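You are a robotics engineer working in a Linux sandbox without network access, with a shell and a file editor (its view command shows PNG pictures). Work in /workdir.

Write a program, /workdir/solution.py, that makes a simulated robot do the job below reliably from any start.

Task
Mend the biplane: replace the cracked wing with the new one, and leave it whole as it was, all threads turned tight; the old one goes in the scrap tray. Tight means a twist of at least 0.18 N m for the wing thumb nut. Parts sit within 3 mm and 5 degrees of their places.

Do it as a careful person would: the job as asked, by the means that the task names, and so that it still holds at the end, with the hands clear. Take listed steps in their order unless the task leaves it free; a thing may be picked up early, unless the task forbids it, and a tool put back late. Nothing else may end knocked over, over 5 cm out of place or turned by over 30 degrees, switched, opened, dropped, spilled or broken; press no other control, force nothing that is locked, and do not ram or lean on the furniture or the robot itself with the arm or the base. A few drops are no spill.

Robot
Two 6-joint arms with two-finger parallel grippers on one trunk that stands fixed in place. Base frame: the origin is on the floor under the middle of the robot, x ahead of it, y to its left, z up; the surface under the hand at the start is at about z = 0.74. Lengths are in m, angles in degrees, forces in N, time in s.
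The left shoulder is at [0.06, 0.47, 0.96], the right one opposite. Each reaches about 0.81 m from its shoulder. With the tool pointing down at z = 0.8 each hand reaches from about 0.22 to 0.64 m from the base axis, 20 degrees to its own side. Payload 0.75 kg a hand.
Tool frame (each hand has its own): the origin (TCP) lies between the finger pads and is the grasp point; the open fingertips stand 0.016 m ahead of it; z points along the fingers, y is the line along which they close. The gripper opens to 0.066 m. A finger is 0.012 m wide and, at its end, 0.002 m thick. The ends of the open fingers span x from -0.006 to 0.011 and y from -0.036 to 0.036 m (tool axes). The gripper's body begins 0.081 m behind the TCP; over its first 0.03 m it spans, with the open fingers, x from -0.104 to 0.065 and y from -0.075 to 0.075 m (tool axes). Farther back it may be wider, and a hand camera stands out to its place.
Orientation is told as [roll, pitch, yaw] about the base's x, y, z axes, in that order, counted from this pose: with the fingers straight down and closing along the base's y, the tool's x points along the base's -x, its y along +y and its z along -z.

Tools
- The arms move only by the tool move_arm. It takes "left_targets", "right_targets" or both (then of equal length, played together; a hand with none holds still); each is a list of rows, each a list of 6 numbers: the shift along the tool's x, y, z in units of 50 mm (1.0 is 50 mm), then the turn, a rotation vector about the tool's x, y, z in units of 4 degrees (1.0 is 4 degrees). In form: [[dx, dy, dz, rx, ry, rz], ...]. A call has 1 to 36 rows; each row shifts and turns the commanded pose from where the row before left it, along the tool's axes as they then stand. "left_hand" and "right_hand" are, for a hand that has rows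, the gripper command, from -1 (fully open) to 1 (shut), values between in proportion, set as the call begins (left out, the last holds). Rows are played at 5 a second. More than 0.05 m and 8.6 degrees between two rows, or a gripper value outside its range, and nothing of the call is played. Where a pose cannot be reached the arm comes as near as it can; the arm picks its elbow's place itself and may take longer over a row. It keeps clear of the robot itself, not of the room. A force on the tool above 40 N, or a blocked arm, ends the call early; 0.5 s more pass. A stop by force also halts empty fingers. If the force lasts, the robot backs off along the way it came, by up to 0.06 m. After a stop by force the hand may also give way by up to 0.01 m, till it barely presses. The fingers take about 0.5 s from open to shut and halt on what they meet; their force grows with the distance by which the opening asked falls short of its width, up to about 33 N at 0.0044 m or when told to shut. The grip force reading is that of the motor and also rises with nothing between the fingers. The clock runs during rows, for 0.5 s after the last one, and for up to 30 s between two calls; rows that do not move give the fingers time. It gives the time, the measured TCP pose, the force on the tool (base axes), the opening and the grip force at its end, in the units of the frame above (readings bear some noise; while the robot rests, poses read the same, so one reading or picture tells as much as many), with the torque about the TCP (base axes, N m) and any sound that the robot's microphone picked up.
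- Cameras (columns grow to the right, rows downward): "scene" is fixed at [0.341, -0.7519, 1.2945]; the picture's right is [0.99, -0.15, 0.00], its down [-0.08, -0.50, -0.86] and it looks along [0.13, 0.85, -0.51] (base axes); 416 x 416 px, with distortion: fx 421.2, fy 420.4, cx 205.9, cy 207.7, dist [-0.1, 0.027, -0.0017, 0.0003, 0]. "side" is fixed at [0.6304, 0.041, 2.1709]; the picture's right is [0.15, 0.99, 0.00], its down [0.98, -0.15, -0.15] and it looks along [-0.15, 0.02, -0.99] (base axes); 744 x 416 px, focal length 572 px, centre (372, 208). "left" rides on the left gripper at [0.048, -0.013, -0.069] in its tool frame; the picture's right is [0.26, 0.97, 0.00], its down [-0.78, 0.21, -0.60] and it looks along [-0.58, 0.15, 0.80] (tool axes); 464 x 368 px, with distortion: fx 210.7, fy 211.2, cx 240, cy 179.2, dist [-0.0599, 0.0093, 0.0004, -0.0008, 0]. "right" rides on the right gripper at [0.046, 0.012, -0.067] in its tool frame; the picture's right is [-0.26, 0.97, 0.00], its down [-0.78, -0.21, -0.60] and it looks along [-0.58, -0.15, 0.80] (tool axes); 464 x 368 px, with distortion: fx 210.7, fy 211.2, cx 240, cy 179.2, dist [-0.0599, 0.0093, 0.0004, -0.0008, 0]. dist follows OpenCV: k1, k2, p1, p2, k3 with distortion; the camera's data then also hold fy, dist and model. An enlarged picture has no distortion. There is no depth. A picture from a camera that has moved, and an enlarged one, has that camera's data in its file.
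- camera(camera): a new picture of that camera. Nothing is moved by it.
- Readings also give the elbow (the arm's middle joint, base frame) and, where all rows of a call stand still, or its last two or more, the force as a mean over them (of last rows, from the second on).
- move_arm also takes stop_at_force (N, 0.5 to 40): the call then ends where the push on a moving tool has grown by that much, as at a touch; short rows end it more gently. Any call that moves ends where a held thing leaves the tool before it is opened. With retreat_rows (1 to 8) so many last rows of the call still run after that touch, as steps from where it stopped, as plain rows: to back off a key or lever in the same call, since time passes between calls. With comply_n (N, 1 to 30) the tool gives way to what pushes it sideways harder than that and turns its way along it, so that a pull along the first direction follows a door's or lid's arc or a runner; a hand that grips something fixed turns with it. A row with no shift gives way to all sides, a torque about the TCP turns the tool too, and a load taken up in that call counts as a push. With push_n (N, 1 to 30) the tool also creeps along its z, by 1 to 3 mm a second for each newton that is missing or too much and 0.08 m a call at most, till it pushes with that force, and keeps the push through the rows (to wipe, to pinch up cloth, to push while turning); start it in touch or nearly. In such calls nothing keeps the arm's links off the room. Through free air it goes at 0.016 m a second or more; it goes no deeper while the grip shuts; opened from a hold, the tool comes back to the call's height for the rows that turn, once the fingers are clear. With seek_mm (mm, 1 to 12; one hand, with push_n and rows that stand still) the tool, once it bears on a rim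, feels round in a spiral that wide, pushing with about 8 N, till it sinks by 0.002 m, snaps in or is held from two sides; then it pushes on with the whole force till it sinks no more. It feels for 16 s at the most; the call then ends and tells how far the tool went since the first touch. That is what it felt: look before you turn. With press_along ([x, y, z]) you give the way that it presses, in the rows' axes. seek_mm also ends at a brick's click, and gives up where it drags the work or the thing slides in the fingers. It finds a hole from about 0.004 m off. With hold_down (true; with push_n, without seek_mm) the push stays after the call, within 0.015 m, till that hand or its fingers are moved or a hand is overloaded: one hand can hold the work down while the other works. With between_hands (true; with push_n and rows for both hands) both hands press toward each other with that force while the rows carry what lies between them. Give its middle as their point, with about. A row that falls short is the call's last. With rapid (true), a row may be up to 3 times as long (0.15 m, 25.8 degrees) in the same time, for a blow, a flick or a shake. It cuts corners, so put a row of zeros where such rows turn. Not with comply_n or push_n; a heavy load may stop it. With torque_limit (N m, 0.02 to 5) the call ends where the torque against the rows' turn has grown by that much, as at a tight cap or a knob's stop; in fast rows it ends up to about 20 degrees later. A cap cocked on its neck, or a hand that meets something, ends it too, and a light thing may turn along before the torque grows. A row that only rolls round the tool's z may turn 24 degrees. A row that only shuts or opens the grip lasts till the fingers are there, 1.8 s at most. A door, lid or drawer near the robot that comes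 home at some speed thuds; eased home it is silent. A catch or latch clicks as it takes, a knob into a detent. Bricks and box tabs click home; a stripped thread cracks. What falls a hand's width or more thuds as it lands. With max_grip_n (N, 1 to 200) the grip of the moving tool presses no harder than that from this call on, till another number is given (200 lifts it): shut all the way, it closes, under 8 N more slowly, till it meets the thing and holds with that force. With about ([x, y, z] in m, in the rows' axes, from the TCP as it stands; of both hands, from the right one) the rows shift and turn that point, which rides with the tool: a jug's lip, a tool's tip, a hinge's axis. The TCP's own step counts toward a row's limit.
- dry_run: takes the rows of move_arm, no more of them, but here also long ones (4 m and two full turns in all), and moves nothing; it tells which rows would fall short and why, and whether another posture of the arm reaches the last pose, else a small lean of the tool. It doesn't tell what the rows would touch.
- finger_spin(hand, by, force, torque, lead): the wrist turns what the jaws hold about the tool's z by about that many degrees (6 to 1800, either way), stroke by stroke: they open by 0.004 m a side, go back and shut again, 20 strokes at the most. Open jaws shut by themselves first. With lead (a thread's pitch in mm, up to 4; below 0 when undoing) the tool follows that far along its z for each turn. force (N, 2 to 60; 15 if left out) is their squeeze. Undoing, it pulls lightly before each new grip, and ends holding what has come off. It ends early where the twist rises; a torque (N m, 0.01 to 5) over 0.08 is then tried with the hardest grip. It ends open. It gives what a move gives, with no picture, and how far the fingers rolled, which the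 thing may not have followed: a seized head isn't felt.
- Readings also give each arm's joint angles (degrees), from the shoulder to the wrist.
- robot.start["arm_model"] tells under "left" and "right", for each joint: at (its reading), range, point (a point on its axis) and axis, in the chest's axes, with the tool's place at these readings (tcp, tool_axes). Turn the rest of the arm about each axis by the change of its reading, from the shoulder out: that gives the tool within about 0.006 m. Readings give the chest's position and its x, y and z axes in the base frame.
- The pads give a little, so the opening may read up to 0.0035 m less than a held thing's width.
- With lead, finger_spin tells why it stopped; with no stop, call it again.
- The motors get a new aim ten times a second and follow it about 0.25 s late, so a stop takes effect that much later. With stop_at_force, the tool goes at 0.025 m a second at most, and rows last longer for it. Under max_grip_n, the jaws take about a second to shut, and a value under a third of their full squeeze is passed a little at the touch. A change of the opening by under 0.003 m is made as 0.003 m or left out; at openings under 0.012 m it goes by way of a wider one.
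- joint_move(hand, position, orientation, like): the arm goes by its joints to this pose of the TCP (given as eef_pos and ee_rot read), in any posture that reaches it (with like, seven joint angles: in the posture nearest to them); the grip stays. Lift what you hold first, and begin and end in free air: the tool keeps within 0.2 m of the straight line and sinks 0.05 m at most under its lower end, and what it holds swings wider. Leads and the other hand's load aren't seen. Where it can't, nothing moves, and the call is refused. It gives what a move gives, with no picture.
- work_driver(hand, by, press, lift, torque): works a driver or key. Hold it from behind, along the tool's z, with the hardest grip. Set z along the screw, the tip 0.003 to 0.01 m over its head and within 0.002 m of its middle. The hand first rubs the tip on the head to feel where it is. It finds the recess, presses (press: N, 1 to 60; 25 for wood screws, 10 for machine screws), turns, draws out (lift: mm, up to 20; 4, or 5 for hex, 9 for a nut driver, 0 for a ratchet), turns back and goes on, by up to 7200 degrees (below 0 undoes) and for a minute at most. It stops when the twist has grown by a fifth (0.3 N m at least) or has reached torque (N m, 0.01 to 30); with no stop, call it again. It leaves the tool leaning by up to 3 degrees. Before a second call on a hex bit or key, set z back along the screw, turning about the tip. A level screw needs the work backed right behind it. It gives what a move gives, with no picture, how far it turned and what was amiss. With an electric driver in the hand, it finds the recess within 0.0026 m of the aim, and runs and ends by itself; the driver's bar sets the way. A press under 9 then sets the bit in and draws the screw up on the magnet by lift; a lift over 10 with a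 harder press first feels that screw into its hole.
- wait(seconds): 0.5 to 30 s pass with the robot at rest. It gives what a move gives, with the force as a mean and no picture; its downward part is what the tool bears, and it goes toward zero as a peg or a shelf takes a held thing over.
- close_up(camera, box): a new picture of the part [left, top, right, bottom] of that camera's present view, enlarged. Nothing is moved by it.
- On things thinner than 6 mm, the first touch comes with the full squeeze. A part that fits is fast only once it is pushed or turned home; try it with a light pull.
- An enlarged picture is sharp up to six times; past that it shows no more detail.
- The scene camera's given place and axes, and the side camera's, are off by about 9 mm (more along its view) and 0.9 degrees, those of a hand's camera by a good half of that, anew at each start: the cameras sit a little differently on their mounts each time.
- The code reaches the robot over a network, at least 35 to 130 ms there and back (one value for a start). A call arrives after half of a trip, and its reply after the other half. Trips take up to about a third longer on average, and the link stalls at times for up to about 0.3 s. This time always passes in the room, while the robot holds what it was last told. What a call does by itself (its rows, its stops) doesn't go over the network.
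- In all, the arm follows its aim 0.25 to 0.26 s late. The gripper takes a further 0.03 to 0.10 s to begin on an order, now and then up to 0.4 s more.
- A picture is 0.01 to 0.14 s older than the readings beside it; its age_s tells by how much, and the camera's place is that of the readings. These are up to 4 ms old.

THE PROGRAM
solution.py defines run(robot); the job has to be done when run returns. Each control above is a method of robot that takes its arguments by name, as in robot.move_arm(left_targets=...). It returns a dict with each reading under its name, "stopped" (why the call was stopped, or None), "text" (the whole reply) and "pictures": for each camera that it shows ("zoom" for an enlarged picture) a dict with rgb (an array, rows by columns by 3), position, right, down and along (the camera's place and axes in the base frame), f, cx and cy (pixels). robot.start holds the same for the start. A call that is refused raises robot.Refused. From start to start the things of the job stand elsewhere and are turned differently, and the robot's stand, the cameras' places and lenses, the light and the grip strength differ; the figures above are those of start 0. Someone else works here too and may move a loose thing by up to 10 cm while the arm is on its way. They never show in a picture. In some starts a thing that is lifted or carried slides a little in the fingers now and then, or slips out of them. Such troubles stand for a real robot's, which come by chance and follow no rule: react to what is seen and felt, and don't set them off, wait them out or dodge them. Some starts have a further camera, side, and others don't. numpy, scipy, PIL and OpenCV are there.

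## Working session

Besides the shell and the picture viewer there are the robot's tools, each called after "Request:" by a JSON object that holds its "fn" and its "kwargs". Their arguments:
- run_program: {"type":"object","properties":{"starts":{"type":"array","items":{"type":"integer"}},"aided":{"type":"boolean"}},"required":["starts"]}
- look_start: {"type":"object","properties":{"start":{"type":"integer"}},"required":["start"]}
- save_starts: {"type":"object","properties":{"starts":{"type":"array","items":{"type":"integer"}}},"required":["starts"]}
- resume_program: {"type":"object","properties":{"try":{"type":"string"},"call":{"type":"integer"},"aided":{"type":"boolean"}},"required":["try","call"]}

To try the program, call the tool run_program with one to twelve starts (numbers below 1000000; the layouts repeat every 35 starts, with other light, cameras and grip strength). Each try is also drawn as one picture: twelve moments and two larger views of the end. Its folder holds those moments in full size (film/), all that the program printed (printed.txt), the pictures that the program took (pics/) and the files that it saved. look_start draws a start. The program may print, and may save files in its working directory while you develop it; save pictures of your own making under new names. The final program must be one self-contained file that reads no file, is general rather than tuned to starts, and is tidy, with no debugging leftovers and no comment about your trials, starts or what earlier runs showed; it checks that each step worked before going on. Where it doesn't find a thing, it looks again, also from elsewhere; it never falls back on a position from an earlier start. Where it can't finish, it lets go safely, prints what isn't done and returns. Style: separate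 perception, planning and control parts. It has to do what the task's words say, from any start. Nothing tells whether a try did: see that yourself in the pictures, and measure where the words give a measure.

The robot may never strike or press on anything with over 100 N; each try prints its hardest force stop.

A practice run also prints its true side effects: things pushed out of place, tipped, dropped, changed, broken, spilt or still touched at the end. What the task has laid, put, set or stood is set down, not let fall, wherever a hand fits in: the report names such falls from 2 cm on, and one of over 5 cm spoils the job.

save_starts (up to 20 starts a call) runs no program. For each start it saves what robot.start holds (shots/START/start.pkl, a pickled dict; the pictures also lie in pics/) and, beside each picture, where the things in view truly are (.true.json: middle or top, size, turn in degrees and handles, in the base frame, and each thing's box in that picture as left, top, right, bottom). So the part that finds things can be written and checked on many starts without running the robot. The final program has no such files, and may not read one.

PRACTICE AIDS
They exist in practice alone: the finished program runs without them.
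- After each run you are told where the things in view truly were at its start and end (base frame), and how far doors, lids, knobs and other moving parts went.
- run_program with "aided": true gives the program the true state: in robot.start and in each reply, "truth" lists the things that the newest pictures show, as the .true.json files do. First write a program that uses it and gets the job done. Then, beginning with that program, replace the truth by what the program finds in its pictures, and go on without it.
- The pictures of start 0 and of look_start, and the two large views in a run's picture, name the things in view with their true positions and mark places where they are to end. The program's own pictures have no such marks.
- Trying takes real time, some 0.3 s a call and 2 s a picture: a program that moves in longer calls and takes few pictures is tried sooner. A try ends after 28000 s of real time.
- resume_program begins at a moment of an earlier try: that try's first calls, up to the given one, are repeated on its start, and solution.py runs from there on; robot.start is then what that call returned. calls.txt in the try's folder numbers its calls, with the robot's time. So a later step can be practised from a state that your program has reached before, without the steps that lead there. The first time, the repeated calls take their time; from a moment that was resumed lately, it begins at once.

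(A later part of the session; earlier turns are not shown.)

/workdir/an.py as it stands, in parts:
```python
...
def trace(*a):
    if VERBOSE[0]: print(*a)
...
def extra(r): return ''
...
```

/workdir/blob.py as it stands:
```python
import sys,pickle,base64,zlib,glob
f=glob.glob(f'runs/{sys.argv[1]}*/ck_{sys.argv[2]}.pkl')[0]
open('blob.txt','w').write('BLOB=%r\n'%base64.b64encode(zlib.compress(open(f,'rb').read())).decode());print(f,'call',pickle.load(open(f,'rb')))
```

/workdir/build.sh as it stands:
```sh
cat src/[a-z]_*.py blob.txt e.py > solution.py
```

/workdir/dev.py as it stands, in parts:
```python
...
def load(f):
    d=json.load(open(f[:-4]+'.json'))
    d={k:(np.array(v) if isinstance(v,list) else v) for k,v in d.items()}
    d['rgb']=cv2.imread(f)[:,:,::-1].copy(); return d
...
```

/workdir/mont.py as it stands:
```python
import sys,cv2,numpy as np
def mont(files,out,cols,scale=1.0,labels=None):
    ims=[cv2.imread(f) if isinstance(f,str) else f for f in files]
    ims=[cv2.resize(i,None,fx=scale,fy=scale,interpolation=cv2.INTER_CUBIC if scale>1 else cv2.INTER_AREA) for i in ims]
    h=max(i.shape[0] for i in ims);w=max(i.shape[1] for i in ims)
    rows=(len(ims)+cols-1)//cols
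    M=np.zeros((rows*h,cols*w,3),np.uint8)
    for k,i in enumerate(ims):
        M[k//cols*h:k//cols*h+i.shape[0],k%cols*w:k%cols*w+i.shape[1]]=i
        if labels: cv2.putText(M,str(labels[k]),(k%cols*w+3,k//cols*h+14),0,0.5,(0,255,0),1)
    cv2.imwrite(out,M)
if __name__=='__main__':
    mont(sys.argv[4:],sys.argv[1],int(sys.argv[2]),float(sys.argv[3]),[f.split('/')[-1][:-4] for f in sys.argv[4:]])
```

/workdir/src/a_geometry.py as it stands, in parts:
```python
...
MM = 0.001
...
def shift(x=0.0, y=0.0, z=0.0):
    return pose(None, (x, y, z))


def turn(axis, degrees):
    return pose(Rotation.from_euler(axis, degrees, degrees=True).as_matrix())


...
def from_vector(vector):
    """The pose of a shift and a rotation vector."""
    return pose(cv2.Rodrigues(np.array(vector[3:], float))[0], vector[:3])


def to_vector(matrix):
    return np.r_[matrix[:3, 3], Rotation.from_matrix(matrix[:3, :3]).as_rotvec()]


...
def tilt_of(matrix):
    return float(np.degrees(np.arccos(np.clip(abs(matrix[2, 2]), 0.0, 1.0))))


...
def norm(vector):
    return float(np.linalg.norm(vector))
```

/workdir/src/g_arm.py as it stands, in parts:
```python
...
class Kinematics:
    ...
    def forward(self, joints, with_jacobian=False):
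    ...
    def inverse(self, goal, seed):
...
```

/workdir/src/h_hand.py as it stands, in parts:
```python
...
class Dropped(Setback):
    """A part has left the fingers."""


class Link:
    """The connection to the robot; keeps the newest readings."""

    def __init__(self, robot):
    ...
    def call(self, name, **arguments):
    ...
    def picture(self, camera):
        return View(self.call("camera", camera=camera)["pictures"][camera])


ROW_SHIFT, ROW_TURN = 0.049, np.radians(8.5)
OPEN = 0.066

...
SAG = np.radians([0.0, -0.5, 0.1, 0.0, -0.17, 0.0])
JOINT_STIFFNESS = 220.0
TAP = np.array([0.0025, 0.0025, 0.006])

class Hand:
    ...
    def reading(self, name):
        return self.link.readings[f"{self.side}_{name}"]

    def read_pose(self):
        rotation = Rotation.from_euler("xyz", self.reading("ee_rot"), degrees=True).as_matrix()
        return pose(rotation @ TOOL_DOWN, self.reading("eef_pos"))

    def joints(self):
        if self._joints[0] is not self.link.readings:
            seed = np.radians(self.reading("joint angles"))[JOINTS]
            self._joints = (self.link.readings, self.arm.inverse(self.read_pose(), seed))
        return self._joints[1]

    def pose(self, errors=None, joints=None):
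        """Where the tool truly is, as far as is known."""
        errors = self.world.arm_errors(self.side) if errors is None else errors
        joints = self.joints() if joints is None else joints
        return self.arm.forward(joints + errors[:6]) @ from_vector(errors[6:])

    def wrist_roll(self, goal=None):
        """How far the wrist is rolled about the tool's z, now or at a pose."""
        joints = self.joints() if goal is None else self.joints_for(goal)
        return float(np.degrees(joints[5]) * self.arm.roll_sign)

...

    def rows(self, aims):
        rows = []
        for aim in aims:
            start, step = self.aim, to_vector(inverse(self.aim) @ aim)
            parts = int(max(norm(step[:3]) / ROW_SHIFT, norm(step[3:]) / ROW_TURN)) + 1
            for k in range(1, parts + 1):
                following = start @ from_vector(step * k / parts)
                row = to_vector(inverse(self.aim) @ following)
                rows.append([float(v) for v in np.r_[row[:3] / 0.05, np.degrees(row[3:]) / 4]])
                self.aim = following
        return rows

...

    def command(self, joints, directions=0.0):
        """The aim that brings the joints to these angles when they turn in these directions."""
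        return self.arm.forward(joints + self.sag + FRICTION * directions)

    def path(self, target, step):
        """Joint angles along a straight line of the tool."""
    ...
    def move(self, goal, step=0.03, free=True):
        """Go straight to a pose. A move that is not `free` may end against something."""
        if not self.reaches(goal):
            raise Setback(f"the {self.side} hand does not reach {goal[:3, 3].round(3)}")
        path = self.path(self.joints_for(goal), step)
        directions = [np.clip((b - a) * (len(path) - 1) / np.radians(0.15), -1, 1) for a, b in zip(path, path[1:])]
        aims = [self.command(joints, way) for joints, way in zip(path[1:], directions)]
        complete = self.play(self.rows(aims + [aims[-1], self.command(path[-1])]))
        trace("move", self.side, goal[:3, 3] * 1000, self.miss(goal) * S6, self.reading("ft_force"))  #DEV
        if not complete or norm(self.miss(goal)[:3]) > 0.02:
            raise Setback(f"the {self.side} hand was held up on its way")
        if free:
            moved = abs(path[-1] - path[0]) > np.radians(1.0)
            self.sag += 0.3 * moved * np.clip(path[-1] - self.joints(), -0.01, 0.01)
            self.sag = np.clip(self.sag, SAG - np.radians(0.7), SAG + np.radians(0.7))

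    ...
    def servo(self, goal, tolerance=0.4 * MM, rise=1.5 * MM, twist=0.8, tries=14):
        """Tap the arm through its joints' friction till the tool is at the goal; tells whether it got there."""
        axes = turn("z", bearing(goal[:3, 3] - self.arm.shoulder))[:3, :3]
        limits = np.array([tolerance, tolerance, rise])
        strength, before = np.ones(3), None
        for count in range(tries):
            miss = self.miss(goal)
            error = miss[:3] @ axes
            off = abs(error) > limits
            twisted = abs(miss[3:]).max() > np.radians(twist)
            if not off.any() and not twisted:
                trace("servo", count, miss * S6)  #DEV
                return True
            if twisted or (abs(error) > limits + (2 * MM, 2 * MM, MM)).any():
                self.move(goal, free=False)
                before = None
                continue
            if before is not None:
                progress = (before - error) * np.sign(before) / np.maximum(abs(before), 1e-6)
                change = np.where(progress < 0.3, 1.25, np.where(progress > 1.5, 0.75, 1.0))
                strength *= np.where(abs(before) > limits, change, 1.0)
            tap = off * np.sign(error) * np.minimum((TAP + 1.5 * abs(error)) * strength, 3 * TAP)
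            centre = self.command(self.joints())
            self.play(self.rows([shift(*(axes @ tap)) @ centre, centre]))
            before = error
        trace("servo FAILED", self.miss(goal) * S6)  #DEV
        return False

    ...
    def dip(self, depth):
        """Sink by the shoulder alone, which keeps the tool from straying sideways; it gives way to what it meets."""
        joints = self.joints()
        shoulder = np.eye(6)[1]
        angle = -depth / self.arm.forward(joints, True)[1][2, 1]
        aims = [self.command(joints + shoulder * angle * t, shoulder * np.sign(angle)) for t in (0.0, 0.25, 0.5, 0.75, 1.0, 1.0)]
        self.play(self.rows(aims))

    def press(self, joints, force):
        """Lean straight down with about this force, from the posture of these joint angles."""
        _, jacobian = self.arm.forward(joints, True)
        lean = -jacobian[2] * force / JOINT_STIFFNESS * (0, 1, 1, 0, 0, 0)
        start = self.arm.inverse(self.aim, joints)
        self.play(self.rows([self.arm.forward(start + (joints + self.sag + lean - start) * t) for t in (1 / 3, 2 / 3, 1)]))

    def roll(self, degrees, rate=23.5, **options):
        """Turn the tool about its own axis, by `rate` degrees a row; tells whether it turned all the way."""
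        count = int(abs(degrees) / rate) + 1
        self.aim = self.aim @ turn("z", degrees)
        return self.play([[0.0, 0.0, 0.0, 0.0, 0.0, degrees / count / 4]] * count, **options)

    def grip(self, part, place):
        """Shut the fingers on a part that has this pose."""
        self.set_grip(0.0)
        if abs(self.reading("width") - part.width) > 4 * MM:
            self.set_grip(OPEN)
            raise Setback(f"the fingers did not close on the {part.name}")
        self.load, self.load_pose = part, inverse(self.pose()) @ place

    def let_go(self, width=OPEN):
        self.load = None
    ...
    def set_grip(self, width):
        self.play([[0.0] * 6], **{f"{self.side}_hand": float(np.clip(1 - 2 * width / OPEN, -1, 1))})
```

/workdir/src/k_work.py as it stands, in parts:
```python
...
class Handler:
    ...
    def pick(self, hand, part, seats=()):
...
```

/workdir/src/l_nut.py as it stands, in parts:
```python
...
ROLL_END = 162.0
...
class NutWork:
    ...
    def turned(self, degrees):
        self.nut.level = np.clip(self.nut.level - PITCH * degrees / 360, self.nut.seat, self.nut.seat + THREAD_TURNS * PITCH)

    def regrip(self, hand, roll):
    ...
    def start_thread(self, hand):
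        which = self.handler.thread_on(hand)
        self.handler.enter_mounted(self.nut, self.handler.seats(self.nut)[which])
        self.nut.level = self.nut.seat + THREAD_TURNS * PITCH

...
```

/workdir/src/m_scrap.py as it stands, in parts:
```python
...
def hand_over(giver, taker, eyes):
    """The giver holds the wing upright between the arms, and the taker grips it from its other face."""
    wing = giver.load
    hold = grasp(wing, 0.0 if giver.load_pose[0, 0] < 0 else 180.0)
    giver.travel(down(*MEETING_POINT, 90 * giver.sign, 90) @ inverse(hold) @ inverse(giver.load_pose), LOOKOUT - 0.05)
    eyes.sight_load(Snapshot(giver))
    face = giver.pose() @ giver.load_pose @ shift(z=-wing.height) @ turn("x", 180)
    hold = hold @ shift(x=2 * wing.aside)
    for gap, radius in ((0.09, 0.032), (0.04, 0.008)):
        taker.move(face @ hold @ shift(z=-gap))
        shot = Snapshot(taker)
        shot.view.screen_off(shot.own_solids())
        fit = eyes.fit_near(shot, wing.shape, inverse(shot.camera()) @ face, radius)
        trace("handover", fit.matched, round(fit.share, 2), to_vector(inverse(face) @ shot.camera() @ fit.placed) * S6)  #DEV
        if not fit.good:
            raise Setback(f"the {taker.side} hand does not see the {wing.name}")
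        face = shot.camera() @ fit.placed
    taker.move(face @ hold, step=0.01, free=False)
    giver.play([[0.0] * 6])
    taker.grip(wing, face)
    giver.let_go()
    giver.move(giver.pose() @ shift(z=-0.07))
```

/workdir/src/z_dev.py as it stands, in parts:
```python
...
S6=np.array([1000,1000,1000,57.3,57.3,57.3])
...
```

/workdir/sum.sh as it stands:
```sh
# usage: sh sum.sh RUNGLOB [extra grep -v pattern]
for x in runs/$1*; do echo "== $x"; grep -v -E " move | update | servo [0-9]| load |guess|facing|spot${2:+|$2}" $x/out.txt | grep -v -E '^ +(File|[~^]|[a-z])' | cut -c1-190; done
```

```bash
cd /workdir && cat src/f_eyes.py; cat an.py; cat t14.py
```

```text
# =============================================================================
# Perception: finding the things in snapshots
# =============================================================================

FREE_SPREAD = [0.02] * 3 + [0.08] * 3
HELD_SPREAD = [0.004, 0.002, 0.004, 0.015, 0.03, 0.1]


class Eyes:
    """Keeps the map in step with what the hands' cameras show."""

    def __init__(self, kit, world):
        self.kit, self.world = kit, world

    def screen(self, shot, but=()):
        """Mark what the hand and the known things hide in a snapshot."""
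        others = [apply(self.world.seen_in(shot, thing), solid)
                  for thing in self.world.known if thing not in but for solid in thing.shape.solids]
        shot.view.screen_off(shot.own_solids() + others)

    def fit_near(self, shot, shape, guess, radius):
        """The fit of a shape that lies within `radius` of a guess."""
        if radius > 5 * MM:
            step = max(radius / 8, 2 * MM)
            guess = search_edges(shot.view, shape, guess, grid(radius, step, (-2 * step, 0, 2 * step)), np.arange(-8, 9, 2), step)
        guess = search_edges(shot.view, shape, guess, grid(3 * MM, MM), shape.fine_yaws(), 1.5 * MM)
        return fit_edges(shot.view, shape, guess, FREE_SPREAD, reaches=(6, 4, 2.5, 2, 2))

    def take_in(self, shot, thing, fit):
        if self.world.update(shot, thing, fit, most_surprise=25):
            return True
        self.world.loosen(thing.carrier or thing, 0.02, 10.0)
        self.world.loosen(thing, 0.0, 2.0)
        return self.world.update(shot, thing, fit, most_surprise=60)

    def sight(self, shot, thing):
        """Measure a thing that is about where the map has it; tells whether it was there, upright and at its level."""
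        self.screen(shot, but=[thing])
        guess = self.world.seen_in(shot, thing)
        if len(shown_edges(shot.view, thing.shape, guess)) < 30:
            return False
        for radius in (0.0, 0.016):
            fit = self.fit_near(shot, thing.shape, guess, radius)
            if fit.good:
                return self.take_in(shot, thing, fit)
        trace("no sight", thing.name, fit.matched, round(fit.share, 2))  #DEV
        return False

    def top_wing(self):
        wings = [part for part in self.kit.mounted() if part not in (self.kit.cabin, self.kit.nut)]
        return wings[-1] if wings else None

    def sight_plane(self, shot):
        wing = self.top_wing()
        seen = wing is not None and self.sight(shot, wing)
        return self.sight(shot, self.kit.plane) or seen

    def sight_any(self, shot, thing):
        """Measure a thing; a mounted part goes by the plane."""
        if thing is self.kit.plane or thing.carrier:
            return self.sight_plane(shot)
        return self.sight(shot, thing)

    def sight_load(self, shot):
        """Measure how the held part sits in the fingers; tells whether that could be seen."""
        hand, view = shot.hand, shot.view
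        shape, prior = hand.load.shape, inverse(hand.mount) @ hand.load_pose
        view.screen_off(shot.fingers)
        slides = np.array([(x, 0, z) for x in np.arange(-10, 10.5, 1.25) for z in np.arange(-6, 6.5, 1.5)]) * MM
        for shifts, pitches in ((np.zeros((1, 3)), [0]), (slides, [0, 4, -4, 8, -8, 14, -14])):
            for pitch in pitches:
                tipped = prior @ turn("y", pitch)
                guess = search_edges(view, shape, tipped, shifts, shape.fine_yaws(), 1.5 * MM)
                fit = fit_edges(view, shape, guess, HELD_SPREAD, tipped, reaches=(6, 4, 2.5, 2, 2))
                if fit.good:
                    trace("load", hand.load.name, fit.matched, round(fit.share, 2), to_vector(inverse(prior) @ fit.placed) * S6)  #DEV
                    hand.load_pose = shot.load_pose = hand.mount @ fit.placed
                    return True
        trace("no load sight", hand.load.name, fit.matched, round(fit.share, 2))  #DEV
        return False

    def group(self, thing):
        """The loose thing that this is or is mounted on, all that moves with it, and what marks it from afar."""
        root = thing.carrier or thing
        if root is self.kit.plane:
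            return root, [root] + self.kit.mounted(), self.top_wing() or root
        return root, [root], root

    def guesses(self, shots, thing):
        """The places of a thing that its colour suggests, the likeliest first."""
        _, group, mark = self.group(thing)
        found = []
        for shot in shots:
            self.screen(shot, but=group)
            found += find_patches(shot.chart(mark.level + mark.shape.patch_height), mark.shape)
        return [flat(x, y, mark.level, yaw) for _, x, y, yaw in sorted(found, reverse=True)]

    def locate(self, shot, thing):
        """Find a thing anywhere in a snapshot and enter it in the map; tells whether it was found."""
        root, group, mark = self.group(thing)
        before = self.world.place(root) if root in self.world.known else None
        for guess in self.guesses([shot], thing):
            guess = inverse(shot.camera()) @ guess
            self.screen(shot, but=group)
            flips = (0, 180) if mark.shape.symmetry == 360 else (0,)
            fit = max((self.fit_near(shot, mark.shape, guess @ turn("z", flip), 0.016) for flip in flips), key=lambda f: f.share)
            trace("guess", mark.name, (shot.camera() @ guess)[:3, 3] * 1000, fit.matched, round(fit.share, 2))  #DEV
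            if not fit.good:
                continue
            place = shot.camera() @ fit.placed
            if mark is not root:
                place = self.facing(shot, fit.placed) @ inverse(self.world.offset(mark))
            elif before is not None:
                twist = yaw_of(before) - yaw_of(place)
                place = place @ turn("z", twist - wrap(twist, root.shape.symmetry))
            self.world.put(root, place, 0.1, 30.0)
            fit.placed = fit.placed @ turn("z", nearest_turn(self.world.seen_in(shot, mark), fit.placed, mark.shape.symmetry))
            if self.world.update(shot, mark, fit, most_surprise=60):
                return True
        if before is not None:
            self.world.put(root, before)
        return False

    def facing(self, shot, wing):
        """The pose of a mounted wing, turned so that its y points to the plane's tail."""
        plane, drop = self.kit.plane, shift(z=self.kit.plane.level - self.top_wing().level)
        shot.view.screen_off(shot.own_solids() + [apply(wing, solid) for solid in self.top_wing().shape.solids])
        options = [wing @ turn("z", flip) for flip in (0, 180)]
        fits = [self.fit_near(shot, plane.shape, option @ drop, 0.0) for option in options]
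        trace("facing", [(f.matched, round(f.share, 2)) for f in fits])  #DEV
        return shot.camera() @ options[int(np.argmax([fit.matched for fit in fits]))]

    def table_heights(self, shots):
        for shot in shots:
            self.screen(shot)
        return chart_heights([shot.chart(TABLE) for shot in shots])


def nearest_turn(wanted, actual, symmetry):
    """The multiple of `symmetry` by which to turn a pose about its z so that it comes nearest to another."""
    twist = yaw_of(inverse(actual) @ wanted)
    return twist - wrap(twist, symmetry)


import pickle,sys,glob,os,numpy as np
src=''.join(open(f).read() for f in sorted(glob.glob('src/[a-y]_*.py')))
exec(compile(src,'all','exec'))
np.set_printoptions(precision=3, suppress=True, linewidth=200)
from mont import mont
S6=np.array([1000,1000,1000,57.3,57.3,57.3])
def bgr(v): return v.rgb[...,::-1].astype(np.uint8).copy()
def draw(v,items,k=2,crop=None):
    im=cv2.resize(bgr(v),None,fx=k,fy=k,interpolation=cv2.INTER_CUBIC)
    for shape,placed,screens in items:
        if screens is not None: v.screens=screens
        E=shape.edges(inverse(placed)[:3,3]);P=apply(placed,E[:,:3]);sh=v.shows(P);px,nm,fo=find_edges(v,E,placed,2,.7);U=v.project(P)
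        ok=fo&(abs(((U-px)*nm).sum(1))<.8)
        for u,s,o in zip(U,sh,ok): cv2.circle(im,(int((u[0]+.5)*k),int((u[1]+.5)*k)),1,(255,0,255) if not s else (0,255,0) if o else (0,0,255),-1)
    return im if crop is None else im[crop[1]*k:crop[3]*k,crop[0]*k:crop[2]*k]
def trace(*a):
    if VERBOSE[0]: print(*a)
VERBOSE=[True]
def extra(r): return ''
class FR: pass
def loadrun(d):
    st,L=pickle.load(open(glob.glob(f'runs/{d}')[0]+'/log.pkl','rb')); r=FR(); r.start=st
    T={}
    for x in [st]+[l[3] for l in L]:
        for t in x.get('truth') or []:
            if 'centre' in t: T.setdefault(t['name'],t)
    return Link(r),L,T
def tpose(t): return flat(t['centre'][0], t['centre'][1], t['foot_top_z'][1], t['yaw'])
def pics(L): return [(n,k['camera'],View(r['pictures'][k['camera']]),rd) for n,name,k,r,rd in L if name=='camera']
def snap(h,v,rd):
    h.link.readings=rd;h.link.picture=lambda c:v;return Snapshot(h)
import io
class Load(pickle.Unpickler):
    def persistent_load(self,n): return self.robot if n=='robot' else None if n=='none' else globals()[n]
def loadck(d,k):
    st,L=pickle.load(open(glob.glob(f'runs/{d}')[0]+'/log.pkl','rb'));r=FR();r.start=st
    f=open(glob.glob(f'runs/{d}')[0]+f'/ck_{k}.pkl','rb');pickle.load(f);l=Load(f);l.robot=r;job,T=l.load()
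    return job,{x[0]:x for x in L},T
def shot_at(job,L,n):
    _,name,k,r,rd=L[n];h=job.hands[SIDES.index(k['camera'])];return snap(h,View(r['pictures'][k['camera']]),rd)
def probe(*a): pass
import json,glob,numpy as np,pickle
def things(i):
    T={}
    for f in glob.glob(f'shots/{i}/pics/*.true.json'):
        for t in json.load(open(f))['things']:
            if 'centre' in t: T[t['name']]=t
    return T
if __name__=='__main__':
  names=set()
  for i in range(35):
    T=things(i);names|=set(T)
    st=pickle.load(open(f'shots/{i}/start.pkl','rb'))
    S=np.array([.06,.47]);u=T['upper wing'];p=np.array(u['centre'][:2]);n=T.get('new wing');L=[t for k,t in T.items() if 'leaf' in k or 'sheet' in k or 'card' in k]
    s=f"{i:2d} stud {p} yaw {u['yaw']:5.0f} d {np.linalg.norm(p-S):.3f}"
    if n:
        q=np.array(n['centre'][:2]);r=q-S;s+=f" new {q} d {np.linalg.norm(r):.3f} ang {(n['yaw']-np.degrees(np.arctan2(r[1],r[0]))+90)%180-90:4.0f}"
    for l in L[:1]:
        a=np.radians(l['yaw']);R=np.array([[np.cos(a),np.sin(a)],[-np.sin(a),np.cos(a)]])
        f=lambda p:np.linalg.norm(np.maximum(abs(R@(p-l['centre'][:2]))-np.array(l['size'][:2])/2,0))
        s+=f" leaf {l['centre'][:2]} {l['yaw']:4.0f} gap {f(p):.3f} {f(q) if n else 0:.3f}"
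    t=T.get('scrap tray');s+=f" tray {t['centre'][:2] if t else ''} z0 {T['biplane fuselage']['foot_top_z'][0]} L{np.round(st['left_eef_pos'],2)} R{np.round(st['right_eef_pos'],2)}"
    print(s)
  print(names)
```

```bash
cd /workdir && ls runs | tail -12; cat lg.py; grep -n -E "CUT|stroke|twist|move" runs/020*/out.txt | tail -75 | cut -c1-200
```

```text
017_start41
017_start42
017_start43
017_start44
017_start45
017_start46
018_start0
018_start4
019_start0
019_start4
020_start4
021_start4
import pickle,sys,glob
d=sys.argv[1]; a,b=int(sys.argv[2]),int(sys.argv[3]); s=sys.argv[4] if len(sys.argv)>4 else 'left'
st,L=pickle.load(open(glob.glob(f'runs/{d}*')[0]+'/log.pkl','rb'))
for n,name,k,r,rd in L[a-1:b]:
    kk={x:(len(v) if x.endswith('targets') else v) for x,v in k.items()}
    if name in('camera','close_up'): print(n,name,kk);continue
    print(n,name,kk,r['time'],r[s+'_eef_pos'],r[s+'_ee_rot'],'F',r[s+'_ft_force'],'T',r[s+'_torque'],r[s+'_width'],r['stopped'] or '',' | '.join(l for l in r['text'].split('\n') if not l.startswith(('left_', 'right_', 'chest', 'time', 'left joints', 'right joints'))))
115:256 move left [545.97 340.26 914.  ] [-0.05  0.47  0.1   0.19 -0.3  -0.17] [-3.6, 1.4, -1.7]
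117:258 move left [545.83 340.25 819.  ] [-0.95  1.89 -0.18  0.28 -0.26 -0.09] [2.7, -0.7, -0.6]
119:260 move left [545.9  340.14 794.  ] [ 1.1   1.13  0.87  0.22 -0.33 -0.15] [2.5, 0.1, -0.2]
120:263 move left [545.9  340.14 794.  ] [-0.17  2.57 -0.27  0.35  0.   -0.15] [5.3, -1.0, -0.4]
121:265 move left [545.9  340.14 794.  ] [ 0.75  3.16  0.15  0.18 -0.14  0.05] [1.9, -1.5, -1.0]
122:266 move left [545.9  340.14 794.  ] [ 0.02  1.86  0.04  0.25 -0.02  0.05] [5.8, -0.9, -0.2]
124:268 move left [545.99 338.18 813.87] [ 0.04  1.61  2.2   0.32 -0.04 -0.09] [8.0, -2.3, -1.3]
126:270 move left [545.94 336.57 930.  ] [-1.41  1.74  2.87  0.3  -0.26 -0.31] [10.7, -3.4, 1.0]
127:271 move left [381.88 184.98 921.23] [ 1.89  0.03 -2.12  0.29  0.23  0.29] [1.5, -1.7, -0.7]
131:273 move left [397.44 127.01 921.12] [ 0.72 -2.2  -0.22  0.03  0.13 -0.07] [-5.1, 4.4, -3.1]
134:275 move left [397.45 126.99 874.11] [ 0.02 -0.77 -0.06 -0.13  0.03 -0.29] [1.8, -1.2, -1.1]
141:285 move left [397.48 127.03 850.05] [-0.12 -0.33 -1.78  0.04 -0.13 -0.01] [-1.8, 1.8, 2.0]
144:288 move left [398.3  127.24 891.85] [-0.59  0.58 -0.22 -0.01  0.09  0.03] [0.6, 0.4, -1.9]
149:291 move left [398.91 126.68 930.  ] [-0.23 -0.43  1.82 -0.18 -0.06 -0.46] [-1.1, 0.8, -2.7]
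150:292 move left [388.16 514.35 930.  ] [ 0.5   2.63  3.09  0.79  0.02 -0.35] [2.9, 0.3, -1.7]
151:293 move left [388.16 514.35 879.5 ] [-0.89  2.23  0.21  0.63  0.19 -0.2 ] [6.3, 1.9, -0.8]
153:295 move left [388.34 514.16 784.5 ] [ 0.74  4.06 -1.49  0.76 -0.13 -0.03] [0.3, 0.2, -1.2]
155:297 move left [388.62 514.66 759.5 ] [-0.37  4.56 -0.22  0.8   0.02 -0.33] [-1.0, 0.7, -0.9]
156:298 move left [388.62 514.66 759.5 ] [-0.57  4.57 -0.22  0.78  0.12 -0.23] [-1.0, 0.2, -3.6]
157:299 move left [388.62 514.66 759.5 ] [-0.57  4.57 -0.32  0.78  0.12 -0.23] [0.2, 0.5, -2.2]
158:300 move left [388.62 514.66 759.5 ] [-0.57  4.57 -0.32  0.78  0.12 -0.23] [1.5, -0.7, -2.5]
159:301 move left [388.62 514.66 759.5 ] [-0.67  4.47 -0.42  0.78  0.12 -0.23] [-1.6, 0.8, -0.8]
160:302 move left [388.62 514.66 759.5 ] [-0.78  4.27 -0.43  0.76  0.22 -0.23] [0.6, -0.7, -3.6]
161:303 move left [388.62 514.66 759.5 ] [-0.58  4.26 -0.42  0.78  0.12 -0.23] [-0.6, 0.2, -3.2]
163:305 move left [389.31 510.58 780.02] [-1.91  3.55 -1.14  0.55  0.39 -0.3 ] [3.0, 0.5, -0.8]
165:307 move left [391.21 507.02 930.  ] [ 1.23  2.73 -0.3   0.48  0.18 -0.22] [2.8, 0.3, 1.0]
166:308 move left [416.96  79.8  930.  ] [-0.06  0.6   0.32 -0.16  0.2  -0.18] [-8.2, 8.8, -3.5]
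167:309 move left [416.96  79.8  885.81] [-1.13 -0.08 -0.34 -0.23 -0.28 -0.1 ] [0.0, 0.7, -1.1]
171:311 move left [372.43 119.62 886.25] [-1.81  0.86 -0.25  0.11  0.19 -0.04] [4.7, -4.0, -0.4]
175:313 move left [372.59 119.67 881.26] [-0.99 -0.   -1.1  -0.01  0.21 -0.17] [1.1, -1.4, -0.8]
179:315 move left [372.94 119.32 879.3 ] [-1.16  0.4  -1.57  0.02  0.18 -0.06] [0.9, -0.9, -1.0]
184:323 stroke 0 73 0.8648 -0.005 [-0.9, -0.8, 2.6] 0.8713
187:332 move left [371.39 120.96 871.3 ] [-0.7   0.25 -0.85 -0.02  0.21 -0.27] [1.2, 0.4, -1.6]
189:335 stroke 1 324 0.8639 0.041 [3.5, -3.3, 3.7] 0.8716
193:346 stroke 2 323 0.863 0.046 [2.1, -1.0, 2.5] 0.8689
197:353 stroke 3 324 0.8621 0.025 [-1.1, 0.3, 2.3] 0.8684
201:360 stroke 4 323 0.8612 0.037 [0.3, -0.1, 2.7] 0.8675
205:367 stroke 5 324 0.8603 -0.018 [3.8, -4.1, 3.9] 0.8669
209:378 stroke 6 323 0.8594 0.084 [4.7, -4.6, 12.4] 0.8654
213:387 CUT stopped in row 33 (left hand): the torque grew by the amount asked; the commanded pose is now the measured one stopped in row 33 (left hand): the torque grew by the amount asked; the comma
214:387 stroke 7 161 0.859 -0.197 [-2.7, 3.5, 0.4] 0.8647
215:388 twist -0.9 -0.096 [4.7, -4.1, 21.0]
216:389 twist -0.7 0.151 [0.1, -0.6, 18.9]
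217:390 twist 0.2 0.136 [4.0, -2.7, 19.3]
218:391 twist 1.9 0.208 [0.5, -0.3, 18.5]
219:392 twist 3.5 0.188 [-2.2, 2.1, 16.4]
220:393 twist 4.9 0.178 [4.0, -4.7, 18.9]
221:394 twist 6.3 0.177 [3.2, -4.5, 18.8]
222:395 twist 8.0 0.106 [4.4, -4.4, 15.8]
223:396 twist 9.5 0.124 [3.2, -3.8, 17.4]
224:397 twist 11.1 0.133 [3.6, -4.4, 17.9]
225:398 twist 12.4 0.144 [4.9, -3.8, 18.0]
226:399 twist 13.8 0.165 [3.4, -2.5, 18.3]
227:400 twist 15.4 0.176 [0.8, 0.4, 16.0]
228:401 twist 16.8 0.146 [0.2, 0.5, 16.7]
229:402 twist 18.4 0.174 [3.6, -3.0, 19.0]
230:403 twist 20.0 0.133 [4.0, -4.0, 18.3]
231:404 twist 21.4 0.204 [3.0, -3.2, 17.9]
232:405 twist 22.9 0.164 [4.3, -4.6, 17.6]
233:406 twist 24.8 0.103 [3.8, -3.5, 17.2]
234:407 twist 25.7 0.206 [1.9, -4.5, 17.7]
235:408 twist 27.1 0.205 [3.7, -3.9, 16.6]
236:409 twist 28.7 0.204 [3.6, -4.3, 17.7]
237:410 twist 30.2 0.183 [4.6, -3.5, 18.3]
238:411 twist 31.6 0.205 [4.2, -4.0, 18.0]
239:412 twist 33.2 0.215 [0.8, -0.3, 16.8]
240:413 twist 34.6 0.206 [0.1, 0.4, 17.6]
241:414 twist 36.1 0.213 [2.6, -4.0, 17.7]
242:415 twist 37.5 0.234 [4.0, -4.4, 17.2]
243:416 twist 39.2 0.202 [4.2, -3.6, 17.9]
244:417 twist 40.2 0.212 [4.1, -3.6, 18.2]
245:418 twist 41.8 0.265 [4.0, -4.0, 15.9]
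246:421 move left [372.68 126.48 902.67] [ 1.17 -0.85  3.49  0.02 -0.04 -1.07] [-0.4, -0.3, -1.2]
248:422 move left [ 371.5   127.33 1070.  ] [-0.57 -0.08 -0.58 -0.17 -0.25 -0.99] [-2.2, 1.6, -1.4]
249:423 move left [ 300.1  469.9 1070. ] [ 6.26  1.01 -0.18  0.35  0.56 -1.42] [-1.9, 1.4, -1.7]
```

```bash
cd /workdir && ls runs/021*; cut -c1-170 runs/021*/out.txt | grep -v update | head -120
```

```text
calls.txt
film
film.png
log.pkl
out.txt
pics
printed.txt
solution.py
422 move left [371.02 131.46 930.  ] [ 2.31 -2.88  3.39 -0.88 -0.55 -4.38] [1.9, -1.9, -2.1]
423 move left [370.91 124.56 930.  ] [-1.11 -2.42  2.   -0.64 -0.36 -4.47] [0.8, 0.6, -1.4]
424 no sight biplane 45 0.0
425 move left [371.13 127.17 890.5 ] [ 0.68 -2.18  2.08 -0.51 -0.6  -4.14] [-2.7, 2.3, -1.8]
426 no sight biplane 41 0.0
427 move left [371.56 127.28 865.5 ] [ 0.19 -2.4   1.35 -0.39 -0.17 -3.94] [-0.8, 0.7, -0.6]
428 move left [371.56 127.28 865.5 ] [-0.58 -1.28 -0.17 -0.25 -0.01 -4.24] [2.5, -2.4, -0.9]
429 move left [371.56 127.28 865.5 ] [-0.68 -1.18  0.32 -0.16  0.04 -4.14] [3.6, -4.7, 0.3]
430 move left [371.56 127.28 865.5 ] [-0.58 -1.18  0.22 -0.16  0.04 -4.14] [4.3, -4.4, -0.7]
431 move left [371.56 127.28 865.5 ] [-0.58 -1.28  0.22 -0.16  0.04 -4.14] [4.5, -5.2, -1.1]
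432 move left [371.56 127.28 865.5 ] [-0.58 -1.28  0.22 -0.16  0.04 -4.14] [4.4, -4.0, 0.2]
433 move left [371.56 127.28 865.5 ] [-0.59 -1.38  0.22 -0.16  0.04 -4.14] [4.5, -5.2, -0.8]
433 servo FAILED [-0.59 -1.38  0.22 -0.16  0.04 -4.14]
438 -168.2 0.238 0.218 lag 5.7 20.0 0.0269 (-58.0, -163.0)
440 -165.3 0.211 0.23 lag 5.71 16.3 0.0269 
442 -161.9 0.149 0.159 lag 5.21 17.3 0.0269 
444 -154.3 0.309 0.23 lag 6.12 16.6 0.0267 
447 -146.6 0.297 0.194 lag 6.43 18.2 0.0265 (-62.0, -163.0)
449 -139.0 0.383 0.361 lag 6.93 18.8 0.0266 
451 -131.1 0.421 0.388 lag 7.44 18.0 0.0266 
453 -123.2 0.381 0.279 lag 7.25 18.9 0.0267 
456 -114.3 0.221 0.244 lag 6.54 16.9 0.0263 (-67.0, -163.0)
458 -105.8 0.142 0.105 lag 6.34 18.5 0.0255 
460 -97.9 0.182 0.107 lag 6.53 17.4 0.0244 
462 -89.1 0.157 0.029 lag 6.32 14.1 0.0225 
463 CUT stopped in row 5 (left hand): the held thing left the tool; the commanded pose is now the measured one stopped in row 5 (left hand): the held thing left the tool;
463 Traceback (most recent call last):
  File "solution.py", line 1812, in run
    experiment(job)
    ~~~~~~~~~~^^^^^
  File "solution.py", line 1822, in experiment
    h.aim=h.aim@turn('z',d);h.play([[0,0,0,0,0,d/8]]*2+[[0.]*6]*3)
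                            ~~~~~~^^^^^^^^^^^^^^^^^^^^^^^^^^^^^^^^
  File "solution.py", line 1008, in play
    raise Dropped(f"the {self.load.name} slipped out of the fingers")
<run_path>.Dropped: the thumb nut slipped out of the fingers
```

```bash
cd /workdir && cp -r src old/src_ctx2 && python3 - <<'EOF'
import re
p='src/h_hand.py';s=open(p).read()
a=s.index('    def rows(self, aims):');b=s.index('    def command(self')
s=s[:a]+'''    def follow(self, aims):
        """Take the aim through these poses; tells whether it got to the last."""
        rows, last = [], self.aim
        for aim in aims:
            start, step = last, to_vector(inverse(last) @ aim)
            parts = int(max(norm(step[:3]) / ROW_SHIFT, norm(step[3:]) / ROW_TURN)) + 1
            for k in range(1, parts + 1):
                following = start @ from_vector(step * k / parts)
                rows.append(to_vector(inverse(last) @ following))
                last = following
        return self.play(rows)

    def play(self, rows, **options):
        """Play rows of shifts and rotation vectors; tells whether they ran to their end."""
        for first in range(0, len(rows), MOST_ROWS):
            batch = np.array(rows[first:first + MOST_ROWS])
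            reply = self.link.call("move_arm", **{f"{self.side}_targets": (batch / ROW_UNITS).tolist()}, **options)
            for row in batch:
                self.aim = self.aim @ from_vector(row)
            cut_short = bool(reply["stopped"]) or "out of reach" in reply["text"]
            if cut_short:
                trace("CUT", extra(reply))  #DEV
                self.aim = self.read_pose() @ turn("z", self.twist() / WRIST_STIFFNESS * bool(self.load))
            if self.load and self.reading("width") < self.load.width - 8 * MM:
                raise Dropped(self.load)
            if cut_short:
                return False
        return True

'''+s[b:]
s=s.replace("self.play(self.rows(aims + [aims[-1], self.command(path[-1])]))","self.follow(aims + [aims[-1], self.command(path[-1])])")
s=s.replace("self.play(self.rows([shift(*(axes @ tap)) @ centre, centre]))","self.follow([shift(*(axes @ tap)) @ centre, centre])")
s=s.replace("self.play(self.rows(aims))","self.follow(aims)")
a=s.index('    def press(self');b=s.index('    def grip(self')
s=s[:a]+'''    def press(self, joints, force):
        """Lean straight down with about this force, from the posture of these joint angles; the wrist keeps its roll."""
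        _, jacobian = self.arm.forward(joints, True)
        start = self.arm.inverse(self.aim, self.joints())
        end = np.r_[(joints + self.sag - jacobian[2] * force / JOINT_STIFFNESS * (0, 1, 1, 0, 0, 0))[:5], start[5]]
        self.follow([self.arm.forward(start + (end - start) * t) for t in (1 / 3, 2 / 3, 1)])

    def roll(self, degrees, rate=23.5, **options):
        """Turn the tool about its own axis, by `rate` degrees a row; tells whether it turned all the way."""
        count = int(abs(degrees) / rate) + 1
        return self.play([[0, 0, 0, 0, 0, np.radians(degrees / count)]] * count, **options)

    def twist(self):
        """The torque with which the wrist rolls the tool, by its motor."""
        return -float(np.dot(self.reading("torque"), self.read_pose()[:3, 2]))

    def wind_up(self):
        """The same torque by how far the wrist trails its aim, which is steadier."""
        behind = self.arm.inverse(self.aim, self.joints())[5] - self.joints()[5]
        return float(np.degrees(behind) * self.arm.roll_sign * WRIST_STIFFNESS)

'''+s[b:]
s=s.replace('''        self.play([[0.0] * 6], **{''','''        self.play([STILL], **{''')
s=s.replace('''ROW_SHIFT, ROW_TURN = 0.049, np.radians(8.5)
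''','''MOST_ROWS, ROW_SHIFT, ROW_TURN = 36, 0.049, np.radians(8.5)
ROW_UNITS = np.array([0.05] * 3 + [np.radians(4.0)] * 3)
STILL = np.zeros(6)
''')
s=s.replace('''JOINT_STIFFNESS = 220.0
''','''BEARS_WEIGHT = np.array([0, 1, 1, 0, 1, 0])
JOINT_STIFFNESS, WRIST_STIFFNESS = 220.0, 0.11  # N m a radian, N m a degree
''')
s=s.replace('''        if free:
            moved = abs(path[-1] - path[0]) > np.radians(1.0)
''','''        if free and tilt_of(goal) < 10:
            moved = BEARS_WEIGHT * (abs(path[-1] - path[0]) > np.radians(1.0))
''')
s=s.replace('''        strength, before = np.ones(3), None
''','''        strength, before, moves = np.ones(3), None, 0
''')
s=s.replace('''            if twisted or (abs(error) > limits + (2 * MM, 2 * MM, MM)).any():
                self.move(goal, free=False)
                before = None
                continue
''','''            if moves < 4 and (twisted or (abs(error) > limits + (2 * MM, 2 * MM, MM)).any()):
                if moves == 2:
                    trace("RESYNC", miss * S6)  #DEV
                    self.aim = self.command(self.joints())
                self.move(goal, free=False)
                before, moves = None, moves + 1
                continue
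''')
open(p,'w').write(s)
p='src/g_arm.py';s=open(p).read()
s=s.replace('''    """A part has left the fingers."""
''','''    """A part has left the fingers."""

    def __init__(self, part):
        super().__init__(f"the {part.name} slipped out of the fingers")
        self.part = part
''')
open(p,'w').write(s)
p='src/m_scrap.py';s=open(p).read()
s=s.replace("giver.play([[0.0] * 6])","giver.play([STILL])")
open(p,'w').write(s)
EOF
cat > e.py <<'EOF'
def experiment(job):
    h=job.worker;W=job.nut_work;nut=job.kit.nut
    nut.rise=4.5*MM
    job.handler.pick(h,nut);W.start_thread(h)
    for stroke in range(7):
        if stroke: W.regrip(h,-ROLL_END)
        posture=h.joints();h.press(posture,6.0);s=h.wrist_roll();h.roll(ROLL_END-s);W.turned(h.wrist_roll()-s)
        trace('stroke',stroke,round(h.wrist_roll()-s),round(h.twist(),3),round(h.wind_up(),3))
    def row(P):
        h.link.picture('left');n=TRUTH['wing thumb nut'];f=TRUTH['biplane fuselage']
        trace('ROW',P,round(h.wrist_roll(),1),round(h.twist(),2),round(h.wind_up(),2),'Fz',h.reading('ft_force')[2],'z',round(h.pose()[2,3]*1000,1),'w',h.reading('width'),h.reading('finger_force'),'nut',n['yaw'],n['foot_top_z'][1],'plane',f['yaw'])
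    W.regrip(h,-ROLL_END);h.press(h.joints(),9.0)
    while h.wind_up()<0.08 and h.wrist_roll()<160: h.roll(8)
    row(9)
    for P in (9,12,6,3):
        if P!=9: W.regrip(h,-60);h.press(h.joints(),P);row(P)
        for k in range(6): h.roll(3);row(P)
EOF
python3 blob.py 020_start4 9; sh build.sh; grep -n "rows(" src/*.py
```

```text
runs/020_start4/ck_9.pkl call (290, 9)
```

Request:
{"fn": "resume_program", "kwargs": {"try": "020_start4", "call": 290, "aided": true}}

```text
start 4: the program ran to its end; ended at 629 s after 187 calls; force stops 0; side effects: plane nut is still touched; picture: runs/022_start4/film.png
truly, at the start (base frame, m): biplane fuselage middle [0.385, 0.092, 0.799], turned -166.0 degrees; new wing middle [0.424, 0.362, 0.757], turned -79.0 degrees; red cabin block middle [0.377, 0.125, 0.822], turned -166.0 degrees; upper wing middle [0.377, 0.125, 0.822], turned -166.0 degrees; wing thumb nut middle [0.377, 0.125, 0.852], turned -166.0 degrees; cracked wing middle [0.377, 0.125, 0.801], turned -166.0 degrees; scrap tray top [0.5, -0.25, 0.744], turned -90.0 degrees; wing rest middle [0.424, 0.362, 0.747], turned -79.0 degrees; scrap tray middle [0.5, -0.25, 0.751], turned -90.0 degrees
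truly, at the end (base frame, m): biplane fuselage middle [0.351, 0.107, 0.799], turned 159.0 degrees; new wing middle [0.364, 0.138, 0.801], turned -23.0 degrees; red cabin block middle [0.364, 0.139, 0.822], turned 158.0 degrees; upper wing middle [0.364, 0.139, 0.822], turned 157.0 degrees; wing thumb nut middle [0.363, 0.138, 0.852], turned -52.0 degrees; cracked wing middle [0.491, -0.242, 0.747], turned -91.0 degrees; scrap tray top [0.494, -0.25, 0.744], turned -90.0 degrees; wing rest middle [0.423, 0.362, 0.747], turned -79.0 degrees; leaflet middle [0.696, 0.006, 0.873], turned -96.0 degrees; scrap tray middle [0.494, -0.25, 0.751], turned -90.0 degrees
```

```bash
cd /workdir && sh sum.sh 022 'PROBE|dip'
```

```text
== runs/022_start4
299 RESYNC [-0.88  4.26  0.04  0.83  0.14 -0.3 ]
310 no sight biplane 29 0.18
314 RESYNC [ 1.13 -0.21  1.63 -0.63  0.32  0.33]
326 servo FAILED [ 0.35 -0.03 -0.93  0.21 -0.27  0.04]
331 stroke 0 101 0.004 -0.006
338 stroke 1 323 0.022 -0.026
345 stroke 2 323 0.032 0.006
355 stroke 3 324 0.047 0.016
362 stroke 4 323 0.009 0.02
370 stroke 5 324 -0.008 0.003
378 stroke 6 323 0.067 0.029
403 ROW 9 -19.2 0.19 0.1 Fz 8.7 z 865.1 w 0.0265 32.7 nut -9.0 0.859 plane -174.0
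405 ROW 9 -16.6 0.26 0.14 Fz 6.5 z 865.1 w 0.0265 32.8 nut -12.0 0.859 plane -174.0
407 ROW 9 -13.7 0.3 0.15 Fz 6.2 z 865.0 w 0.0265 33.0 nut -15.0 0.859 plane -174.0
409 ROW 9 -10.8 0.31 0.16 Fz 7.0 z 865.0 w 0.0265 33.1 nut -17.0 0.859 plane -174.0
411 ROW 9 -7.6 0.24 0.14 Fz 6.2 z 864.9 w 0.0266 32.6 nut -17.0 0.859 plane -174.0
413 ROW 9 -4.8 0.29 0.17 Fz 6.9 z 864.8 w 0.0266 33.4 nut -18.0 0.859 plane -174.0
415 ROW 9 -2.2 0.37 0.22 Fz 6.4 z 864.7 w 0.0266 33.3 nut -19.0 0.859 plane -174.0
422 ROW 12 -59.7 -0.09 -0.07 Fz 11.4 z 864.5 w 0.0267 33.0 nut -21.0 0.859 plane -175.0
424 ROW 12 -58.7 0.21 0.15 Fz 10.6 z 864.4 w 0.0267 32.8 nut -21.0 0.859 plane -175.0
426 ROW 12 -56.3 0.36 0.21 Fz 10.2 z 864.3 w 0.0267 33.1 nut -22.0 0.859 plane -175.0
428 ROW 12 -53.3 0.4 0.22 Fz 10.7 z 864.1 w 0.0267 33.0 nut -23.0 0.859 plane -175.0
430 ROW 12 -49.8 0.31 0.16 Fz 8.4 z 863.8 w 0.0265 33.0 nut -23.0 0.859 plane -175.0
432 ROW 12 -46.3 0.28 0.1 Fz 9.8 z 863.3 w 0.0266 33.0 nut -24.0 0.859 plane -175.0
434 ROW 12 -43.5 0.31 0.13 Fz 9.2 z 863.2 w 0.0266 32.9 nut -24.0 0.859 plane -175.0
443 ROW 6 -59.3 0.01 -0.04 Fz 3.6 z 863.9 w 0.0269 32.7 nut -24.0 0.859 plane -175.0
445 ROW 6 -57.2 0.17 0.05 Fz 3.5 z 863.7 w 0.0267 33.0 nut -26.0 0.859 plane -177.0
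447 ROW 6 -55.0 0.18 0.13 Fz 2.8 z 863.6 w 0.0267 33.1 nut -27.0 0.859 plane -178.0
449 ROW 6 -51.7 0.22 0.11 Fz 1.9 z 863.6 w 0.0267 32.4 nut -29.0 0.859 plane -180.0
451 ROW 6 -48.7 0.25 0.11 Fz 2.4 z 863.5 w 0.0267 33.3 nut -31.0 0.859 plane 179.0
453 ROW 6 -46.4 0.31 0.19 Fz 2.1 z 863.5 w 0.0267 32.7 nut -32.0 0.859 plane 178.0
455 ROW 6 -43.2 0.31 0.16 Fz 1.6 z 863.6 w 0.0267 32.9 nut -34.0 0.859 plane 176.0
465 ROW 3 -59.7 -0.02 -0.06 Fz 0.3 z 865.2 w 0.0267 33.2 nut -35.0 0.859 plane 175.0
467 ROW 3 -58.2 0.19 0.1 Fz -0.3 z 865.0 w 0.0267 32.6 nut -37.0 0.859 plane 174.0
469 ROW 3 -54.7 0.14 0.05 Fz -0.1 z 865.0 w 0.0267 33.5 nut -40.0 0.859 plane 171.0
471 ROW 3 -51.8 0.16 0.06 Fz -0.5 z 865.0 w 0.0267 33.3 nut -43.0 0.859 plane 168.0
473 ROW 3 -48.7 0.12 0.04 Fz 0.0 z 865.0 w 0.0267 33.1 nut -46.0 0.859 plane 165.0
475 ROW 3 -45.8 0.1 0.05 Fz -0.5 z 865.0 w 0.0267 32.9 nut -49.0 0.859 plane 162.0
477 ROW 3 -42.7 0.1 0.05 Fz 0.4 z 865.0 w 0.0267 32.6 nut -52.0 0.859 plane 159.0
```

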